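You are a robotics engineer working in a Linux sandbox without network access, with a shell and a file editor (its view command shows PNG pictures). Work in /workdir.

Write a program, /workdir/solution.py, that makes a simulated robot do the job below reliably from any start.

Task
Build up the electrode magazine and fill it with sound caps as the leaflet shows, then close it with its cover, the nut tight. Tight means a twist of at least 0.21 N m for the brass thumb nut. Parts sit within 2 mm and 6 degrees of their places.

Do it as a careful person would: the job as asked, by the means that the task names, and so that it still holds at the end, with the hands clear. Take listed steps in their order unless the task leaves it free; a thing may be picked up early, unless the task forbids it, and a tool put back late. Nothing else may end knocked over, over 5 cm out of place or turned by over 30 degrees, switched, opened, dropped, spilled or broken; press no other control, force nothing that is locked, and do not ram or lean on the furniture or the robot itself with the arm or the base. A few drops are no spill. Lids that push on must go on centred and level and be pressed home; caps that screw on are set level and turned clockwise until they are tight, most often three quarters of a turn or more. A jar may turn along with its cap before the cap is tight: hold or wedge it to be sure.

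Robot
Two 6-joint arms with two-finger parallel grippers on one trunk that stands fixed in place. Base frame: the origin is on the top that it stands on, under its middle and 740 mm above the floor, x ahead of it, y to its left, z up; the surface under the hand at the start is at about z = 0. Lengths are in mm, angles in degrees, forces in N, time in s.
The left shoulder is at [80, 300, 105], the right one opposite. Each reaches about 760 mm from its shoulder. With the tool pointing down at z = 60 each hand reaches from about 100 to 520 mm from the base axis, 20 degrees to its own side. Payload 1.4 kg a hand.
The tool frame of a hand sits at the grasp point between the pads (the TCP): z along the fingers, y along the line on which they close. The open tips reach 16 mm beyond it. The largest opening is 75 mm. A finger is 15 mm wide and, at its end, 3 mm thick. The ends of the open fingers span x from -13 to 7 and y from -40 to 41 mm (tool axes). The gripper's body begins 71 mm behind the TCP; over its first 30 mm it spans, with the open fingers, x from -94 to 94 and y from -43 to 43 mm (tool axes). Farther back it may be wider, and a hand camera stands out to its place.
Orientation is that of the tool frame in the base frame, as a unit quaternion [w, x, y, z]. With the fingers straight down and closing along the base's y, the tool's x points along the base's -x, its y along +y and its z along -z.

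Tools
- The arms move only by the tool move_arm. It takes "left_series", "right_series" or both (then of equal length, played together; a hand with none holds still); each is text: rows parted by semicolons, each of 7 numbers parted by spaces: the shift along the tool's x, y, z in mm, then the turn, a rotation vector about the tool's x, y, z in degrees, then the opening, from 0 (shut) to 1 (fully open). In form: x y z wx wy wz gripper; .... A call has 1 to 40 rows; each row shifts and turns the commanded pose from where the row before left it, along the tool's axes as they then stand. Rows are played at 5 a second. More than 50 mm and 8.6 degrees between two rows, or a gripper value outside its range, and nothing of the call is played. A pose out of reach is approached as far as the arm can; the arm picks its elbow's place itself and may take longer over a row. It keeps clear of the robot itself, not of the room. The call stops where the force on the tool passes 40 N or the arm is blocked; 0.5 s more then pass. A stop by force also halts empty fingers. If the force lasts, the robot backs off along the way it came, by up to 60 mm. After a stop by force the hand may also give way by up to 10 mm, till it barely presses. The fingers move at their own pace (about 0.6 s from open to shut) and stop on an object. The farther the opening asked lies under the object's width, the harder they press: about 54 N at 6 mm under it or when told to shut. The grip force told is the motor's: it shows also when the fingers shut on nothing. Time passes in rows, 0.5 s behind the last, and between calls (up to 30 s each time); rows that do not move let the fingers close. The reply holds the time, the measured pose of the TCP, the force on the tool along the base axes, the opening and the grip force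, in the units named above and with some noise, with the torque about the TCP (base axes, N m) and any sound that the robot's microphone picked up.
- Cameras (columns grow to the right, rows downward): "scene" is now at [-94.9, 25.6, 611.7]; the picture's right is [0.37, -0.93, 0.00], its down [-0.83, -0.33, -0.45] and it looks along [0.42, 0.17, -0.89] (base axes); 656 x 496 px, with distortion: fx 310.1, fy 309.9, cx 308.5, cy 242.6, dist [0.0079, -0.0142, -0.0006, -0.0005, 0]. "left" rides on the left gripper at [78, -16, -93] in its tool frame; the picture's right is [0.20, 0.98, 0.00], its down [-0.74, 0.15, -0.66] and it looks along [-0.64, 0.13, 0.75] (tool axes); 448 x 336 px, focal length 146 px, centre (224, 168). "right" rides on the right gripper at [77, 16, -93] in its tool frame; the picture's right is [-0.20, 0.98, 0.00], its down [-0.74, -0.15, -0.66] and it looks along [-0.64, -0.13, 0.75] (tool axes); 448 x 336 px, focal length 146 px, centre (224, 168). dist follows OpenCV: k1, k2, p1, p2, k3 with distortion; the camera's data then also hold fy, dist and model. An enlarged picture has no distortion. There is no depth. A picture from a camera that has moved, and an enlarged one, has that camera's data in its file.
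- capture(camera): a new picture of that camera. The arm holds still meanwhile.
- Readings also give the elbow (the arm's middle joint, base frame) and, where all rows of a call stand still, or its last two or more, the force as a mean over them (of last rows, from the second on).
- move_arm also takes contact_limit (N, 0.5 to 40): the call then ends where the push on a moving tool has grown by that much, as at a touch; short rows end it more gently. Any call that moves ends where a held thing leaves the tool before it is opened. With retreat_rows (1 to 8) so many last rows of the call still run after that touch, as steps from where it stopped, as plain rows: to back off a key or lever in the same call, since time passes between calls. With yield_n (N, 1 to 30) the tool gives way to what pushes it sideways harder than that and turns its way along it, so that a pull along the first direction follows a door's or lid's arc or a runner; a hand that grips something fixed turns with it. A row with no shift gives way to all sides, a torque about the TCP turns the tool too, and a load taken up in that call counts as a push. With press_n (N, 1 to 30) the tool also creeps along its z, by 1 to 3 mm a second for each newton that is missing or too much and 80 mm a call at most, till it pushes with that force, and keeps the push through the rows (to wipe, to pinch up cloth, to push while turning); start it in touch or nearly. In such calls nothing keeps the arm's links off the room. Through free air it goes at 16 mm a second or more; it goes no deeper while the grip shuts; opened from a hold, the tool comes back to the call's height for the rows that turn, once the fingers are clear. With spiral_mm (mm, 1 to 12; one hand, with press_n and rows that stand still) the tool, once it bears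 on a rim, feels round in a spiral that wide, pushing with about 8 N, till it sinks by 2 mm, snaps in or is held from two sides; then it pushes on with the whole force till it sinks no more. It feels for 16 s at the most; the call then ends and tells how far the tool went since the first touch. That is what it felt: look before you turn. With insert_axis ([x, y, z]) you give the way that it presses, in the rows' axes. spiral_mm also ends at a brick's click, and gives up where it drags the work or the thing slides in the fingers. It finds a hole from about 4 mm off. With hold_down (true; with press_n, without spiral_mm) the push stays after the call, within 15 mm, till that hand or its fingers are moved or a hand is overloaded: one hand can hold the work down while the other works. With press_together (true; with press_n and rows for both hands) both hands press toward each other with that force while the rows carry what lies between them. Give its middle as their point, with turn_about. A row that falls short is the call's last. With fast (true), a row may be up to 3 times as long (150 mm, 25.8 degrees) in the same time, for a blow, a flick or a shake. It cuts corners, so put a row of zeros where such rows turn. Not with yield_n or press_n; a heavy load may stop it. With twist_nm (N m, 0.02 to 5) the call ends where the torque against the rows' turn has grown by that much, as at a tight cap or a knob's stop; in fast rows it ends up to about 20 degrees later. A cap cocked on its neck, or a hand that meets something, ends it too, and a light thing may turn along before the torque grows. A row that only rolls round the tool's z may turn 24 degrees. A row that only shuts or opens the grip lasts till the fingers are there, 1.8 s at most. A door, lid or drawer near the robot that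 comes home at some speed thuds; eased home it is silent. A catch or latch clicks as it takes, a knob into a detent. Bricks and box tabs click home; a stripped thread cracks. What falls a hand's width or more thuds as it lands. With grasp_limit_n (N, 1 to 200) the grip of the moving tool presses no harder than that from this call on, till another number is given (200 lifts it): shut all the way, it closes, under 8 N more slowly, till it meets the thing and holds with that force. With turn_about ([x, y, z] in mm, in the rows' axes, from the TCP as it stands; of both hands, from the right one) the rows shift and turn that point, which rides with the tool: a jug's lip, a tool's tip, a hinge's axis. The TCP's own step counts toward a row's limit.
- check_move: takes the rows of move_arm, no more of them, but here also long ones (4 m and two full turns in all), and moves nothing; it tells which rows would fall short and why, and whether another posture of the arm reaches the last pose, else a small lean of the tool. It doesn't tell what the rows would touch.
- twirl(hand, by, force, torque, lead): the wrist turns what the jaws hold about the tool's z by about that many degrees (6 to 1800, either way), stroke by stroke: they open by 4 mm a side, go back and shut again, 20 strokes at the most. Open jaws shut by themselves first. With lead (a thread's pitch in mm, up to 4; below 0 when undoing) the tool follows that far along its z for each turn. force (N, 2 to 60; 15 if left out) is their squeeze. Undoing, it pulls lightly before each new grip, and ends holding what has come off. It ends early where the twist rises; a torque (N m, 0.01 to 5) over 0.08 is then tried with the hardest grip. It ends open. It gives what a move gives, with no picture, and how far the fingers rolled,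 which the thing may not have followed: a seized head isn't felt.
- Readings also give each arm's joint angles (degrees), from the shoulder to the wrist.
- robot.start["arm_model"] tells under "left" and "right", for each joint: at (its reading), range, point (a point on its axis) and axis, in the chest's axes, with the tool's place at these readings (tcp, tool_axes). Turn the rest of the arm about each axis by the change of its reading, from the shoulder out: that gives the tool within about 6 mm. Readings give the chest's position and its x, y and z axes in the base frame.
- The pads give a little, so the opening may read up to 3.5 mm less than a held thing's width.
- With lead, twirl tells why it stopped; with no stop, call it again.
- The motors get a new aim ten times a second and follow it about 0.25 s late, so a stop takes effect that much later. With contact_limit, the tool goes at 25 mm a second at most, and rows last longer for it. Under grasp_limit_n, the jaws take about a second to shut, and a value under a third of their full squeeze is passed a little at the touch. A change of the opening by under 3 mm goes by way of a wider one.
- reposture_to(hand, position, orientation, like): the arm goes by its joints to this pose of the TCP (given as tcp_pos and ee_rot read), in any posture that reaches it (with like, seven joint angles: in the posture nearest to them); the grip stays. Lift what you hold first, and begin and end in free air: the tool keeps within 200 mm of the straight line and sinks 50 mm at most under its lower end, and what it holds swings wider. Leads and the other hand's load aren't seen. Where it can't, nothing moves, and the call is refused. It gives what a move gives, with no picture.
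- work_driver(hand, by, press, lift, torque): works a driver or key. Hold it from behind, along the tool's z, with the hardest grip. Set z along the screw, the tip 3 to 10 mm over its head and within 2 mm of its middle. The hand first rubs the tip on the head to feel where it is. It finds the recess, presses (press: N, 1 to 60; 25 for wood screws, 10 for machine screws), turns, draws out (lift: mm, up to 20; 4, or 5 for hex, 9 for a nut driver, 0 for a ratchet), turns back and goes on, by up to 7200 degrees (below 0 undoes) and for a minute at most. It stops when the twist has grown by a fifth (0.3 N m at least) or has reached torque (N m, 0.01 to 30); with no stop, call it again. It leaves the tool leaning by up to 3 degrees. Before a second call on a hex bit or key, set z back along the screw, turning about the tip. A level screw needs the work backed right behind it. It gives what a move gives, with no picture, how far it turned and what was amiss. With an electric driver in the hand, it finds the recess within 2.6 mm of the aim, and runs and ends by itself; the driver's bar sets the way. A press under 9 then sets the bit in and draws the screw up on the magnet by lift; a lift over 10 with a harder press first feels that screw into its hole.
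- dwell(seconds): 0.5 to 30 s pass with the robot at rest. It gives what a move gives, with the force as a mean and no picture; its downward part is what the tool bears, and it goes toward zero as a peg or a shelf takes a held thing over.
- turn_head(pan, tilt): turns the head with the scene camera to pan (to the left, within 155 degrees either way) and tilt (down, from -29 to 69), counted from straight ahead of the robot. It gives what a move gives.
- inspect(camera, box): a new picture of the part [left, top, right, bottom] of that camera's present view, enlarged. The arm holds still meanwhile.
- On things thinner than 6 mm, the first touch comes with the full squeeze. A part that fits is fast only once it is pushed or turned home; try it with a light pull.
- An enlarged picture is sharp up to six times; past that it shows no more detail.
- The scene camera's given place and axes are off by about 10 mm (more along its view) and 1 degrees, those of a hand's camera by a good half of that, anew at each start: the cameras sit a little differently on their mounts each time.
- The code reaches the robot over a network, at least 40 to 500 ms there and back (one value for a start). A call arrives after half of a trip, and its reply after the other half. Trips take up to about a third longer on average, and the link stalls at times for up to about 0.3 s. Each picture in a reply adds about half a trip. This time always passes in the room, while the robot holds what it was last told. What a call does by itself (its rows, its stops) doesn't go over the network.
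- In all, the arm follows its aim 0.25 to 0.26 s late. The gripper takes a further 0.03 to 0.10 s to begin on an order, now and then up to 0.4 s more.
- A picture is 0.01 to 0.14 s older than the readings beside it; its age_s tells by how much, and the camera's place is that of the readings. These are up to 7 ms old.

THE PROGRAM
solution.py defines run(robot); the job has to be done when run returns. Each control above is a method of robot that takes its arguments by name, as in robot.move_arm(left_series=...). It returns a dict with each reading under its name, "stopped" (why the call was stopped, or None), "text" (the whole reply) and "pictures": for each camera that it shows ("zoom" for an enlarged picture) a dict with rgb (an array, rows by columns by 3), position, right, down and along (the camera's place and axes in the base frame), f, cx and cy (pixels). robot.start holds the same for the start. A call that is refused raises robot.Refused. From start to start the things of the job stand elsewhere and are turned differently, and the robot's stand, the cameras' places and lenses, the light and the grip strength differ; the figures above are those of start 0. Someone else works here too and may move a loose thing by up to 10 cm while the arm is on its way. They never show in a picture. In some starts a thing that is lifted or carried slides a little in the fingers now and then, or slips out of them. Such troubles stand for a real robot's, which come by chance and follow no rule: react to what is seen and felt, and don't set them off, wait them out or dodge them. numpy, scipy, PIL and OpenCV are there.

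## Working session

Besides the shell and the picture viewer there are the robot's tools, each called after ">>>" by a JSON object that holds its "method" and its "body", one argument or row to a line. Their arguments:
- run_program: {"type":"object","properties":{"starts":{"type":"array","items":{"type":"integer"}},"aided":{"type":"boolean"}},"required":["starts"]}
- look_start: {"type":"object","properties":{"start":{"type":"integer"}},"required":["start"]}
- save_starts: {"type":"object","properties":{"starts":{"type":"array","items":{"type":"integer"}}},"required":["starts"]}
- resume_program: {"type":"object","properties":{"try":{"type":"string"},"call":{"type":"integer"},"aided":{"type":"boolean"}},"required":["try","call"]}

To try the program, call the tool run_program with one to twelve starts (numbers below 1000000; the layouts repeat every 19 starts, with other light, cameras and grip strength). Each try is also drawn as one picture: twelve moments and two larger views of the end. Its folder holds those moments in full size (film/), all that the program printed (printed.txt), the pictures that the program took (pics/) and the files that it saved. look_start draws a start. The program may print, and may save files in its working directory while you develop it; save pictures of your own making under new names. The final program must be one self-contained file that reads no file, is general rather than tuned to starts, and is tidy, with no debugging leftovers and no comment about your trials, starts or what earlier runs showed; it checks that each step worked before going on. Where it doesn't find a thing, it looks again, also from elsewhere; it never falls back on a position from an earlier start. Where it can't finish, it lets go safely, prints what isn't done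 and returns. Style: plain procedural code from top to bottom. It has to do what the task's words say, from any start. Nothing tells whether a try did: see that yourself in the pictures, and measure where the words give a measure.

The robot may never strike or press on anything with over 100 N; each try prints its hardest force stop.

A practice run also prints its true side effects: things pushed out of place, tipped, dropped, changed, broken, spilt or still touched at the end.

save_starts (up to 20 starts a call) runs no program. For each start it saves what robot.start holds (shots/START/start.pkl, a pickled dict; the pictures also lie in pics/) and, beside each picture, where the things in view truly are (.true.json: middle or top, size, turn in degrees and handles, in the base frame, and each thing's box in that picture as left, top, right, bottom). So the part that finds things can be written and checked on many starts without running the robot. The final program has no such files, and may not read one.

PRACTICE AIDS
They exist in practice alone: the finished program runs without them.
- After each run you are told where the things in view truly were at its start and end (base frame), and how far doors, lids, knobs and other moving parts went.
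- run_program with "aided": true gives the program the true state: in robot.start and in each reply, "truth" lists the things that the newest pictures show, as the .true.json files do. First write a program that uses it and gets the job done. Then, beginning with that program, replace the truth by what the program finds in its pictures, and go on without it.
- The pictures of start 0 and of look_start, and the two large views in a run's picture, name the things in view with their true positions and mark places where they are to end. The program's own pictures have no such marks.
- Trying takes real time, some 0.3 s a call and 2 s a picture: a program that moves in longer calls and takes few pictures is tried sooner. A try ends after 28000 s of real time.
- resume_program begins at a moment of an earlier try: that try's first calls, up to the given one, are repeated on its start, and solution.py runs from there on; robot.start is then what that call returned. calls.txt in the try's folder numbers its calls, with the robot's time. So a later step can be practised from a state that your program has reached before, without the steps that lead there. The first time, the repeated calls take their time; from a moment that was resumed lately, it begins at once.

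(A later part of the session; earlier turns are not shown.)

View /workdir/pics/a.png

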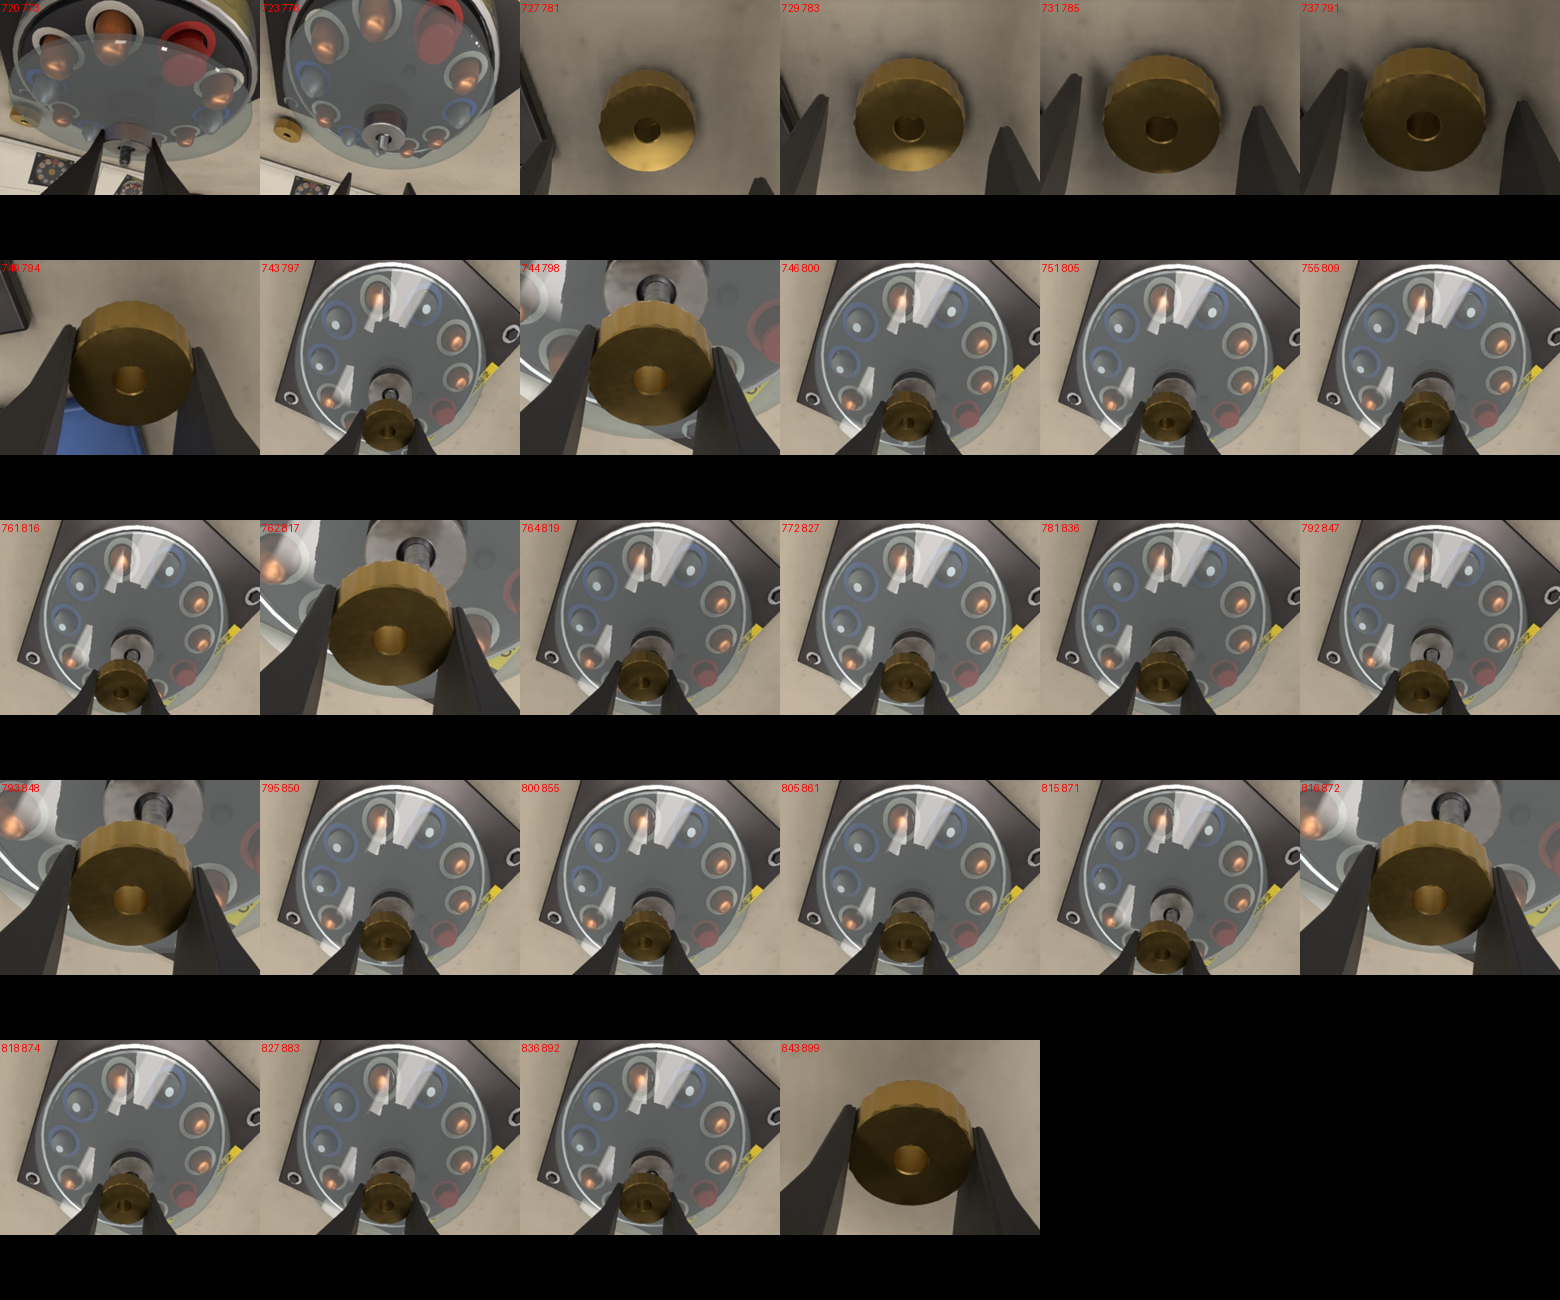

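```bash
cd /workdir && sed -n 625,835p solution.py; sed -n 1240,1335p solution.py
```

```text
# ---------------------------------------------------------------------------------------------

FULL_OPENING = 75.0
PINCH_GRIP, RUNNING_GRIP, FULL_GRIP = 5, 35, 200  # N
JOINT_LEVERS = np.array([400, 400, 350, 240, 170, 90])
JOINT_STIFFNESS = np.array([80, 80, 80, 10, 10, 10])
MASS = {"copper": 0.03, "silver": 0.03, "red": 0.01, "nut": 0.08, "cover": 0.07, "carrier": 0.19}


def note_joints(arm, q):
    arm.play = np.clip(arm.play + (q - arm.q) / BACKLASH, -1, 1)
    arm.q = q


def note(job, reply):
    """Keep the readings of a reply."""
    for hand, arm in job.arms.items():
        note_joints(arm, read_joints(reply, hand))
        arm.opening, arm.posture = reply[hand + "_opening"], reply[hand + "_joint angles"]
        arm.twist = -forward(hand, arm.q)[:3, 2] @ reply[hand + "_torque"]
    return reply


def friction_lead(hand, arm, q, way):
    """How far the commands must lead the joints that move this way; 0 rests a joint."""
    torque = gravity_torques(hand, q)[1]
    band = np.array([0.33, 0.5 + 0.085 * abs(torque), 1.0, 1.3, 1.15, 0.7])
    usual = DEG * (way * band + [0, -0.025 * torque, -0.2, -0.05, 0, 0])
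    if arm.part is not None:
        usual -= gravity_torques(hand, q, [(5, FLANGE_TO_TCP + [0, 0, 15], MASS[arm.part.kind])]) / JOINT_STIFFNESS
    return usual + ((1 + way) * arm.extra_lead[0] + (1 - way) * arm.extra_lead[1]) / 2


def resync(job, hand):
    """Put the robot's commanded pose back on the arm: stops move it, and it drifts over many rows."""
    arm = job.arms[hand]
    arm.command = np.clip(arm.q, *JOINT_RANGE)
    pose = forward(hand, arm.command)
    x, y, z, w = Rotation.from_matrix(pose[:3, :3]).as_quat().tolist()
    try:
        note(job, job.robot.reposture_to(hand=hand, position=pose[:3, 3].tolist(), orientation=[w, x, y, z],
                                         like=list(arm.posture)))
        arm.lost = False
    except job.robot.Refused:
        arm.command, arm.lost = arm.q, True


def rows_along(hand, commands, grip, stride):
    """Rows of move_arm that lead through these joint commands, at most stride mm each."""
    dense = np.vstack([np.linspace(a, b, 12, endpoint=False) for a, b in zip(commands, commands[1:])] + [commands[-1]])
    poses = forward(hand, dense)
    steps = step_between(poses[:-1], poses[1:])
    sizes = np.maximum(length(steps[:, :3]) / stride, length(steps[:, 3:]) / (min(8, 0.8 * stride) * DEG))
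    travel = np.append(0, np.cumsum(sizes + 1e-9))
    marks = np.linspace(0, travel[-1], int(np.ceil(travel[-1])) + 1)
    poses = forward(hand, np.column_stack([np.interp(marks, travel, joint) for joint in dense.T]))
    return [" ".join(f"{value:.4f}" for value in (*step / POSE_UNITS, grip))
            for step in step_between(poses[:-1], poses[1:])]


def commands_for(hand, arm, path):
    """Commands that lead an arm through joint readings, two for each, and the way that its joints last move."""
    commands, reached, way = [arm.command], arm.q, np.zeros(6)
    for q in path:
        q = np.where(np.abs(q - reached) * JOINT_LEVERS > 0.35, q, reached)
        way = np.where(q == reached, way, np.sign(q - reached))
        lead = friction_lead(hand, arm, q, way)
        commands += [np.clip(reached + lead, *JOINT_RANGE), np.clip(q + lead, *JOINT_RANGE)]
        reached = q
    return commands, way


def follow(job, hand, path, opening=None, stride=45.0, rest=1, learn=False, tries=4, **limits):
    """Move through a list of joint readings. Returns False if the robot stopped the move.

    A move that the robot cut short for grazing the room it keeps round itself is taken up again.
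    """
    arm = job.arms[hand]
    if arm.lost:
        resync(job, hand)
    if opening is not None:
        arm.grip = float(np.clip(opening / FULL_OPENING, 0, 1))
    (commands, way), readings = commands_for(hand, arm, path), np.array([arm.q] + path)
    rows = []
    if path:
        rows = rows_along(hand, commands[:2], arm.grip, 45.0) + rows_along(hand, commands[1:], arm.grip, stride)
    rows += [f"0 0 0 0 0 0 {arm.grip:.4f}"] * rest
    forget(job, (hand, "wobble"), 0.95 * np.exp(-(np.abs(np.diff(readings, axis=0)) * JOINT_LEVERS).max(1).sum() / 200))
    for first in range(0, len(rows), 40):
        reply = note(job, job.robot.move_arm(**{hand + "_series": ";".join(rows[first:first + 40])}, **limits))
        if reply["stopped"] or "out of reach" in reply["text"]:
            arm.lost, near = True, np.abs(readings[-1] - arm.q).max() < 2.5 * DEG
            if reply["stopped"] or near or not (tries and "robot's body" in reply["text"]):
                return near and not reply["stopped"]
            detours = length(readings[:-1] - arm.q) + length(readings[1:] - arm.q) - length(np.diff(readings, axis=0))
            return follow(job, hand, path[np.argmin(detours):], None, 1.2 * min(stride, 25), rest, learn, tries - 1)
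    arm.command = commands[-1]
    arm.lost |= np.abs(arm.command - arm.q).max() > 8 * DEG
    if len(path) > 1:
        arm.play = np.where(way == 0, arm.play, way)
    if learn:
        short = np.clip(readings[-1] - arm.q, -0.6 * DEG, 0.6 * DEG)
        arm.extra_lead = np.clip(arm.extra_lead + 0.4 * short * [way > 0, way < 0], -0.9 * DEG, 0.9 * DEG)
    return True


def is_allowed(job, hand, path, opening=None):
    """Whether the robot would go through these joint readings, at most grazing the room it keeps round itself."""
    arm = job.arms[hand]
    if arm.lost:
        resync(job, hand)
    commands, _ = commands_for(hand, arm, path)
    q = np.vstack([arm.command] + [np.linspace(a, b, 40 // len(path)) for a, b in zip(commands[1::2], commands[2::2])])
    steps = step_between(forward(hand, q[:-1]), forward(hand, q[1:])) / POSE_UNITS
    grip = arm.grip if opening is None else opening / FULL_OPENING
    rows = [" ".join(f"{value:.3f}" for value in (*step, grip)) for step in steps]
    text = job.robot.check_move(**{hand + "_series": ";".join(rows)})["text"]
    short = re.search(r"fall short: row ([\d, ]+) .*?short by ([\d.]+) mm", text)
    if short is None:
        return "fall short" not in text
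    numbers = np.array(re.findall(r"\d+", short[1]), int)
    return float(short[2]) < 5.5 and numbers[-1] < len(rows) and not np.any(numbers[4:] - numbers[:-4] == 4)


def small_turns(job, hand, point, target):
    """Turns of the shoulder and two wrist joints that bring a point of the tool to a target."""
    arm = job.arms[hand]
    torques, q, play = gravity_torques(hand, arm.q), arm.q.copy(), arm.play.copy()
    play[1] = 1
    for _ in range(3):
        trials = q + 1e-4 * np.vstack([np.zeros(6), np.eye(6)[[1, 3, 4]]])
        spots = place(true_tool(hand, job.errors, trials, torques, play), [point])[:, 0]
        slopes = (spots[1:] - spots[0]).T / 1e-4
        q[[1, 3, 4]] += np.linalg.solve(slopes.T @ slopes + 15 ** 2 * np.eye(3), slopes.T @ (target - spots[0]))
    return q - arm.q, length(slopes[:2].T)


def aim(job, hand, point, target, tolerance, tries=4):
    """Turn the wrist until lowering the shoulder alone would carry a point of the tool to a target.

    The wrist stops far more evenly than the heavy joints do, if it always comes from the same side.
    Returns the miss that there was before.
    """
    arm, before = job.arms[hand], None
    for _ in range(tries):
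        turns, levers = small_turns(job, hand, point, target)
        misses = np.abs(turns[[3, 4]]) * levers[1:]
        before = before or length(misses)
        if not tolerance < length(misses) < 7:
            break
        moving = np.zeros(6)
        moving[[3, 4]] = misses > 0.6 * tolerance
        goal = arm.q + moving * (turns + BACKLASH * (1 - arm.play))
        back = goal - 0.9 * DEG * moving
        if np.any(back < arm.q - 0.3 * DEG):
            follow(job, hand, [np.where(back < arm.q - 0.3 * DEG, np.minimum(back, arm.q - 0.8 * DEG), arm.q)], rest=0)
        if not follow(job, hand, [np.where(moving > 0, goal, arm.q)], rest=3, learn=True):
            break
    return before


def lower(job, hand, point, height, tolerance=1.0):
    """Bring a point of the tool down to a height by the shoulder alone; returns how far above it stays."""
    arm = job.arms[hand]
    for attempt in range(4):
        spot = place(tool_pose(job, hand), [point])[0]
        if spot[2] < height + tolerance or attempt == 3:
            return spot[2] - height
        drop = min(spot[2] - height, 6 if attempt else 30) + attempt
        turn_by = drop / (length((spot - SHOULDER[hand])[:2]) - LINKS[1, 0])
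        follow(job, hand, [arm.q + (turn_by + BACKLASH[1] * (1 - arm.play[1])) * np.eye(6)[1]], stride=5.0)


def new_arm(start, hand):
    q = read_joints(start, hand)
    bias = start["pictures"][hand]["position"] - (forward(hand, q) @ MOUNT[hand])[:3, 3]
    return SimpleNamespace(q=q, command=q, lost=True, play=np.zeros(6), extra_lead=np.zeros((2, 6)), grip=1.0,
                           opening=start[hand + "_opening"], posture=start[hand + "_joint angles"], twist=0.0,
                           camera_bias=bias, known=False, parked=False, part=None, seen=None, looks=0, taken_at=None)


def new_job(robot):
    pictures = robot.start["pictures"]
    lenses = {camera: SimpleNamespace(focal=picture["f"], centre=np.array([picture["cx"], picture["cy"]]),
                                      size=np.array(picture["rgb"].shape[1::-1], float))
              for camera, picture in pictures.items()}
    sigmas = np.concatenate(list(ERRORS.values()))
    return SimpleNamespace(robot=robot, lenses=lenses, arms={hand: new_arm(robot.start, hand) for hand in SIDE},
                           errors=np.zeros(len(sigmas)), doubt=np.diag(sigmas ** 2), fixed={},
                           pan=None, wides={}, ground=np.zeros(MAP_POINTS.shape[:2]), loose=[], seated=[],
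                           failed_grasps=[], empty_spots=[], unseen=[], nut_twist=None)


# ---------------------------------------------------------------------------------------------
# The room: a map of heights, and balls that stand for the arm
# ---------------------------------------------------------------------------------------------

MAP_STEP, MAP_CORNER = 2.0, np.array([-240.0, -800.0])
MAP_POINTS = np.dstack([*(np.mgrid[:580, :800] * MAP_STEP + MAP_CORNER[:, None, None]), np.zeros((580, 800))])
TALL, TRAY_FLOOR, TRAY_RIM = 280.0, 4.0, 10.0
STEPS = {"copper": [(8, 22)], "silver": [(8, 22)], "red": [(9.5, 22)], "burnt": [(9, 22)], "nut": [(16, 18)],
         "cover": [(74, 3), (16, 16)], "carrier": [(71.5, 8), (18, 25)]}
FINGER_BALLS = np.array([(x, 2 * (z < -25) + radius, z, radius)
                         for z, radius, count in ((14.5, 1.5, 3), (10, 2, 4), (4, 2.6, 5), (-3, 3.2, 5), (-11, 4, 5),
                                                  (-21, 6, 5), (-34, 9, 4), (-50, 12, 4))
                         for x in np.linspace(-19 + 0.95 * z + 1.4 * radius, 7 - radius, count)])
BODY_BALLS = ([(x, y, -86, 25) for x in (-72, -44, -16) for y in (-36, 0, 36)]
              + [(-44, 0, -135, 42), (20, 0, -120, 18), (50, 0, -112, 14)]
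              + [(-88, y, -66, 10.5) for y in range(-30, 31, 12)])
FOOT_CORNERS = np.array([(x, y, 0) for x in (-30, 30) for y in (-100, 100)])
FOLDED = DEG * np.array([0, -14, 102, 82, 0, 0])
        job.ground[patch([middle(thing)], 30) & (job.ground == TALL) & (thing.support > 0.5)] = 0
    return True


# ---------------------------------------------------------------------------------------------
# Planning. A hold is the pose of a part in the tool's frame.
# ---------------------------------------------------------------------------------------------

WIDTH = {"copper": 16, "silver": 16, "red": 19, "nut": 32, "cover": 32, "carrier": 36}
GRIP_HEIGHT = {"copper": 7, "silver": 7, "red": 11.5, "nut": 7.5, "cover": 6, "carrier": 12}
ENTRY = {"copper": 9, "silver": 9, "red": 9, "nut": 11, "cover": 27, "carrier": 52}
PAD = np.array([0.0, 0.0, 11.0])
GRASP_GAP, RELEASE_GAP, HOVER = 13, 8, 45
TILTS = (0, -10, -20, -30, 8, 16, 24, 31, 37, 42, 46, 50)


def lifted(hand, poses, rise):
    """Tool poses raised straight up; far from the shoulder or close by it, swung up about it."""
    out = poses[..., :3, 3] - SHOULDER[hand]
    reach = length(out[..., :2])
    pivot = shift(*SHOULDER[hand]) @ turn(2, heading(out)) @ shift(*LINKS[1])
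    swung = pivot @ turn(1, -rise / reach) @ np.linalg.inv(pivot) @ poses
    return np.where(np.asarray((reach > 490) | (reach < 95))[..., None, None], swung, shift(z=rise) @ poses)


def pose_costs(job, hand, poses, opening, rises):
    """How awkward each tool pose and the way up from it are; infinite if they can't be done."""
    balls = hand_balls(hand, opening)
    costs, good = np.full(len(poses), np.inf), np.arange(len(poses))
    room, gap, own = np.full((3, len(poses)), np.inf)
    for rise in rises[::-1]:
        tools = lifted(hand, poses[good], rise)
        q = rough_joints(job, hand, tools)
        room[good] = np.minimum(room[good], joint_room(q) / DEG)
        reached = room[good] > 0.5
        good, q, centres = good[reached], q[reached], place(tools[reached], balls[:, :3])
        above = ground_gap(job, centres, balls[:, 3] + 2 * (balls[:, 3] > 10))
        own[good] = np.minimum(own[good], own_gap(hand, q, balls))
        gap[good] = np.min([gap[good], clearance(job, centres, balls[:, 3] + 3 * (balls[:, 3] > 10), 1.5), 3 * above,
                            clearance(job, link_balls(hand, q)[:, 5:], 48)], 0)
        good = good[(gap[good] > 0.5) & (own[good] > -12)]
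    costs[good] = 20 / (room[good] + 4) + 16 / (gap[good] + 0.5) + np.maximum(30 - own[good], 0) / 4
    return costs


def squared_hold(hold, kind):
    """A hold as the shut fingers make it: centred between the pads and in line with them."""
    upright = turn(1, np.arctan2(hold[0, 2], hold[2, 2]))
    if kind == "carrier":
        upright = upright @ turn(2, heading((np.linalg.inv(upright) @ hold)[:3, 0]))
    return shift(*place(hold, [12 * UP])[0] * [1, 0, 1]) @ upright @ shift(z=-12)


def tools_at(tools, point, centre, opening, lowest):
    """Turned tools moved so that a point of each is over a centre and its lowest fingertip has a height."""
    tips = np.vstack([finger_points(FINGER_HULLS[0][:4], opening, side) for side in (-1, 1)])
    tools[:, :2, 3] = centre[:2] - tools[:, :2, :3] @ point
    tools[:, 2, 3] = lowest - place(tools, tips)[..., 2].min(1)
    return tools


def grasp_poses(job, hand, thing):
    """Tool poses in which a part might be gripped with nothing else between the fingers, with a cost of each."""
    kind, pose, opening = thing.kind, thing.pose, WIDTH[thing.kind] + GRASP_GAP
    if is_lying(pose):
        yaws, tilts, rises = heading(pose[:3, 2]) + np.array([0, np.pi]), np.arange(-35, 51, 5), (0, 2.5)
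        centre = place(pose, [{"red": 16, "nut": 12}.get(kind, 9.5) * UP])[0]
        lowest = centre[2] - 5
    else:
        yaws, tilts, rises = heading(pose[:3, 3] - SHOULDER[hand]) + DEG * np.arange(0, 360, 10), TILTS, (0, 5)
        centre = pose[:3, 3]
        lowest = centre[2] + (GRIP_HEIGHT[kind] if pose[2, 2] > 0 else -14)
    point, by_the_foot = PAD, length((centre - SHOULDER[hand])[:2]) < 90
    if by_the_foot:  # only the tips of a slanted hand get so near, with the wrist bent to spare the camera
        yaws = heading(centre - SHOULDER[hand]) + DEG * np.arange(-36, 37, 2)
        point, tilts, rises = np.array([4, 0, 14]), (-36, -38), (0, 2)
    yaw, tilt, rise = (grid.ravel() for grid in np.meshgrid(yaws, DEG * np.array(tilts), rises))
    tools = tools_at(tool_turn(yaw, tilt), point, centre, opening, lowest + rise)
    between = place(tools, np.linspace((1, -opening / 2, 16), (1, opening / 2, 16), 9))
    costs = (tilt / (25 * DEG)) ** 2 * (not is_lying(pose)) + 8 * (rise > 0)
    if by_the_foot:
        costs += ((np.nan_to_num(rough_joints(job, hand, tools)[:, 4]) / DEG - 2.4 * SIDE[hand]) / 0.12) ** 2
    return tools, np.where(clearance(job, between, 4) > 0, costs, np.inf)


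def seat_options(job, hand, kind, hold, seat, slack=0):
    """Poses of a part on its seat that the hand can bring about, with their costs."""
    if abs(np.arctan2(hold[0, 2], -hold[2, 2])) > ((2 if kind == "nut" else 32) + slack) * DEG:
        return seat[None], np.array([np.inf])
    goals = seat @ turn(2, DEG * np.arange(0, 1 if kind == "carrier" else 360, 15))
    tools = goals @ np.linalg.inv(hold)
    costs = pose_costs(job, hand, tools, WIDTH[kind] + RELEASE_GAP, (4, 15, ENTRY[kind] + 18))
    return goals, costs + np.nan_to_num(rough_joints(job, hand, tools)[:, 5]) ** 2


def nearer_hand(job):
```

```bash
cd /workdir && python - <<'E'
import re
L=[l.split() for l in open('runs/039_start109/calls.txt')]
m={'move_arm':'m','inspect':'i','check_move':'c','reposture_to':'R','dwell':'d','turn_head':'H','capture':'C'}
s=''
for l in L[1299:]:
    n=int(l[0])
    if n%100==0: s+=f'\n[{n} {l[1]}] '
    s+=m.get(l[3],l[3])
print(s)
E
cat dev/rec.py | head -80; ls dev
```

```text
[1300 1609.4] mmHiiiiiiiiiiHiiiiiiiiiiRcmimimimmmmmimmicmimmmmmmmHiiiiiiiiiiHiiiiiiiiiiRcmimimimmmmimmmmimmicmiimi
[1400 1741.9] mmmmmmmmimmmmmmmmimmmmmmmcmiimiiicmiimimmmmmimmmmmmmmimmmmmmcmiimimmmmimmmmmmmmimmmmmmmcmimmmmmmmHii
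[1500 1869.4] iiiiiiiiHiiiiiiiiiiRcmimimimmmmmmmimmmimmicmiimimmmmmimmmimmmmmmmcmiimimmmmmmmimmmmmimmmmmmmcmiimimm
[1600 1987.5] mimmmimmmmmcmiimimmmmmmmmimmmmmimmmmmmmcmimmmmmmmHiiiiiiiiiiHiiiiiiiiiiRcmimimimmmmimmmmimmicmiimimm
[1700 2118.1] mmmmmimmmmmimmmmmmmcmiimimmmmmmmmimmmmmmmmimmmmmmmmcmiimimmmmmmimmmimmmmmmmmcmiimimmmimmmmimmmmmmmcm
[1800 2240.2] immmmmmmHiiiiiiiiiiHiiiiiiiiiiRcmimimimmmmimmmmimmicmiimimmmmimmmmmmmmimmmmmcmiimimmmmmmmmimmmmmmmmi
[1900 2367.2] mmmmmmmcmiimimmmmmmimmmmmmmmimmmmmcmiimimmmmmmmimmmmmmmimmmmmmcmimmmmmmmHiiiiiiiiiiHiiiiiiiiiiRcmimi
[2000 2498.5] mimimmmmmimRcmimimimmmmmimmimmicmiimimmmmmmmmimmmmmmmmimmmmcmiimimmmmmmmmimmmmmmmmimmmmmmmcmiimimmmm
[2100 2616.1] immmmmmmimmmmmcmiimimmmmimmmmmmimmmmmmcmimmmmmmmHiiiiiiiiiiHiiiiiiiiiiRcmimimimmmmimimmicmiimiimiimm
[2200 2744.5] mmmmmmmmmmicmiimimmmmmmmmimmmmmmmmimiimmmmmmmmmmmmicmRmHiiiiiiiiiiHiiiiiiiiiicmicmicmicmicmicmicmicm
[2300 2902.3] imcmicmicmicmicmimHiiiiiiiiiiHiiiiiiiiiicmicmicmicmicmicmimcmicmicmicmicmimHiiiiiiiiiiHiiiiiiiiiicmi
[2400 3037.7] cmicmicmicmicmimcmicmicmicmicmimHiiiiiiiiiiHiiiiiiiiiicmicmicmicmicmicmicmicmimcmicmicmicmicmim


import pickle, time, traceback, functools
np.set_printoptions(precision=1, suppress=True, linewidth=200)
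DEV = SimpleNamespace(n=0, t=0, truth={}, job=None, out=None, depth=0, reply=None, fresh=[])
SHORT = {'black cap carrier': 'carrier', 'red end stop': 'red', 'domed copper cap': 'copper', 'pointed silver cap': 'silver',
         'clear magazine cover': 'cover', 'brass thumb nut': 'nut', 'burnt welding cap': 'burnt'}

def log(*a):
    DEV.out.write(f"{DEV.n:4d} {DEV.t:6.1f} " + "  " * DEV.depth + " ".join(f"{x:.2f}" if isinstance(x, (float, np.floating)) else str(x) for x in a) + "\n"); DEV.out.flush()

def pack(r):
    r = dict(r); r['pictures'] = {k: dict(p, rgb=cv2.imencode('.png', np.asarray(p['rgb']))[1]) for k, p in (r.get('pictures') or {}).items()}
    return r

def seen_reply(name, k, r):
    DEV.n += 1; DEV.t = r.get('time_s', DEV.t); DEV.reply = r
    if r.get('truth'): DEV.fresh = r['truth']
    if r.get('stopped'): log('STOPPED', name, r['stopped'], r.get('left_contact_force'), r.get('right_contact_force'))
    if name == 'twirl' or 'out of reach' in r.get('text', '') or 'fall short' in r.get('text', ''): log(name.upper(), [l for l in r['text'].split('\n') if not l.startswith(('left_', 'right_', 'chest', 'head', 'time'))], [r.get(h + n) for h in SIDE for n in ('_contact_force', '_torque') if not DEV.job.arms[h].parked])
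    if r.get('sound') or 'sound' in r.get('text', ''): log('SOUND', [l for l in r.get('text', '').split('\n') if 'sound' in l])

class Capped(BaseException): pass
DEV.cap, DEV.wall = 1700, 3000

class Recorder:
    def __init__(s, robot):
        s.robot, s.start, s.Refused, s.f = robot, robot.start, robot.Refused, open('rec.pkl', 'wb')
        pickle.dump(('start', {}, pack(robot.start)), s.f)
    def __getattr__(s, name):
        def call(**k):
            if DEV.n > DEV.cap or time.time() - DEV.t0 > DEV.wall: raise Capped()
            try: r = getattr(s.robot, name)(**k)
            except s.Refused as e:
                pickle.dump((name, k, str(e)), s.f); s.f.flush(); DEV.n += 1; log('REFUSED', name, e); raise
            pickle.dump((name, k, pack(r)), s.f); s.f.flush(); seen_reply(name, k, r)
            return r
        return call

def traced(name, before=None, after=None):
    f = globals()[name]
    @functools.wraps(f)
    def g(*a, **k):
        if before:
            log(name, *before(*a, **k)); DEV.depth += 1
        try: r = f(*a, **k)
        finally: DEV.depth -= bool(before)
        if after:
            x = after(r, *a, **k)
            if x is not None: log(name, '->', *x)
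        return r
    globals()[name] = g

def p3(pose): return pose[:3, 3]
def fitx(fit): return ('none',) if not fit else ('sup', fit.support, 'surp', fit.surprise, 'n', fit.count)
def true_near(kind, point):
    c = [t for t in DEV.fresh if SHORT.get(t['name']) == kind]
    if not c: return ''
    t = min(c, key=lambda t: length(np.array(t['centre']) - point))
    return f"true {t['centre']} tilt {t['tilt']}"
def heldx(job, hand):
    arm = job.arms[hand]
    if arm.part is None: return ()
    pose = tool_pose(job, hand) @ hold_of(job, hand)
    rel = np.linalg.inv(job.fixed['housing']) @ pose
    return ('rel', p3(rel), 'lean', lean(rel) / DEG, 'yaw', heading(rel[:3, 0]) / DEG, 'open', arm.opening, true_near(arm.part.kind, middle(SimpleNamespace(kind=arm.part.kind, pose=pose))))
def thingx(t): return (t.kind, middle(t), 'lean', round(float(lean(t.pose) / DEG), 1))
def keep(job): DEV.job = job; return None

traced('new_job', None, lambda r, *a: keep(r))
traced('survey', lambda job: (), lambda r, job: (r, 'housing', p3(job.fixed['housing']) if job.fixed else None, '; '.join(f"{t.kind} {middle(t).round().astype(int)} {'L' * int(is_lying(t.pose))} {t.support:.2f}" for t in job.loose)))
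traced('park', None, lambda r, job, hand: None if r else (hand, r))
traced('calibrate', lambda job, hand: (hand,), lambda r, job, hand: (r, 'zero', job.errors[SLOT[hand, 'zero']] / DEG, 'base', job.errors[SLOT[hand, 'base']] / POSE_UNITS, 'mount', job.errors[SLOT[hand, 'mount']] / POSE_UNITS))
traced('find_fingers', None, lambda r, *a: (r,))
traced('look_at_magazine', None, lambda r, job, hand, *a, **k: fitx(r) + ((step_between(r.prior, r.pose) / POSE_UNITS,) if r else ()) + heldx(job, hand))
traced('look_at_part', None, lambda r, job, hand, thing, *a: fitx(r) + ((step_between(r.prior, r.pose) / POSE_UNITS,) if r else ()) + thingx(thing) + (true_near(thing.kind, middle(thing)),))
traced('look_at_held', None, lambda r, job, hand, *a: fitx(r) + ((step_between(r.prior, r.pose) / POSE_UNITS,) if r else ()) + heldx(job, hand))
traced('plan_grasp', None, lambda r, job, thing, seat: thingx(thing) + ((r[0], 'tilt', (np.pi - lean(r[1])) / DEG, 'q', rough_joints(job, *r[:2]) / DEG) if r else ('none',)))
traced('plan_drag', None, lambda r, job, thing: r and (r[0], 'tilt', (np.pi - lean(r[1])) / DEG, 'q', rough_joints(job, *r[:2]) / DEG))
for _n in ('approach', 'grip', 'draw_nearer', 'look_from_elsewhere', 'turn_nut', 'set_down', 'put_in', 'let_go', 'seat_part'):
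exp1.py
exp10.py
exp11.py
exp12.py
exp13.py
exp2.py
exp28.py
exp3.py
exp4.py
exp5.py
exp6.py
exp7.py
exp8.py
exp9.py
far.py
hard.py
kin.py
nutonly.py
rec.py
silveronly.py
smoke.py
state.py
state_017_276.py
vis.py
```

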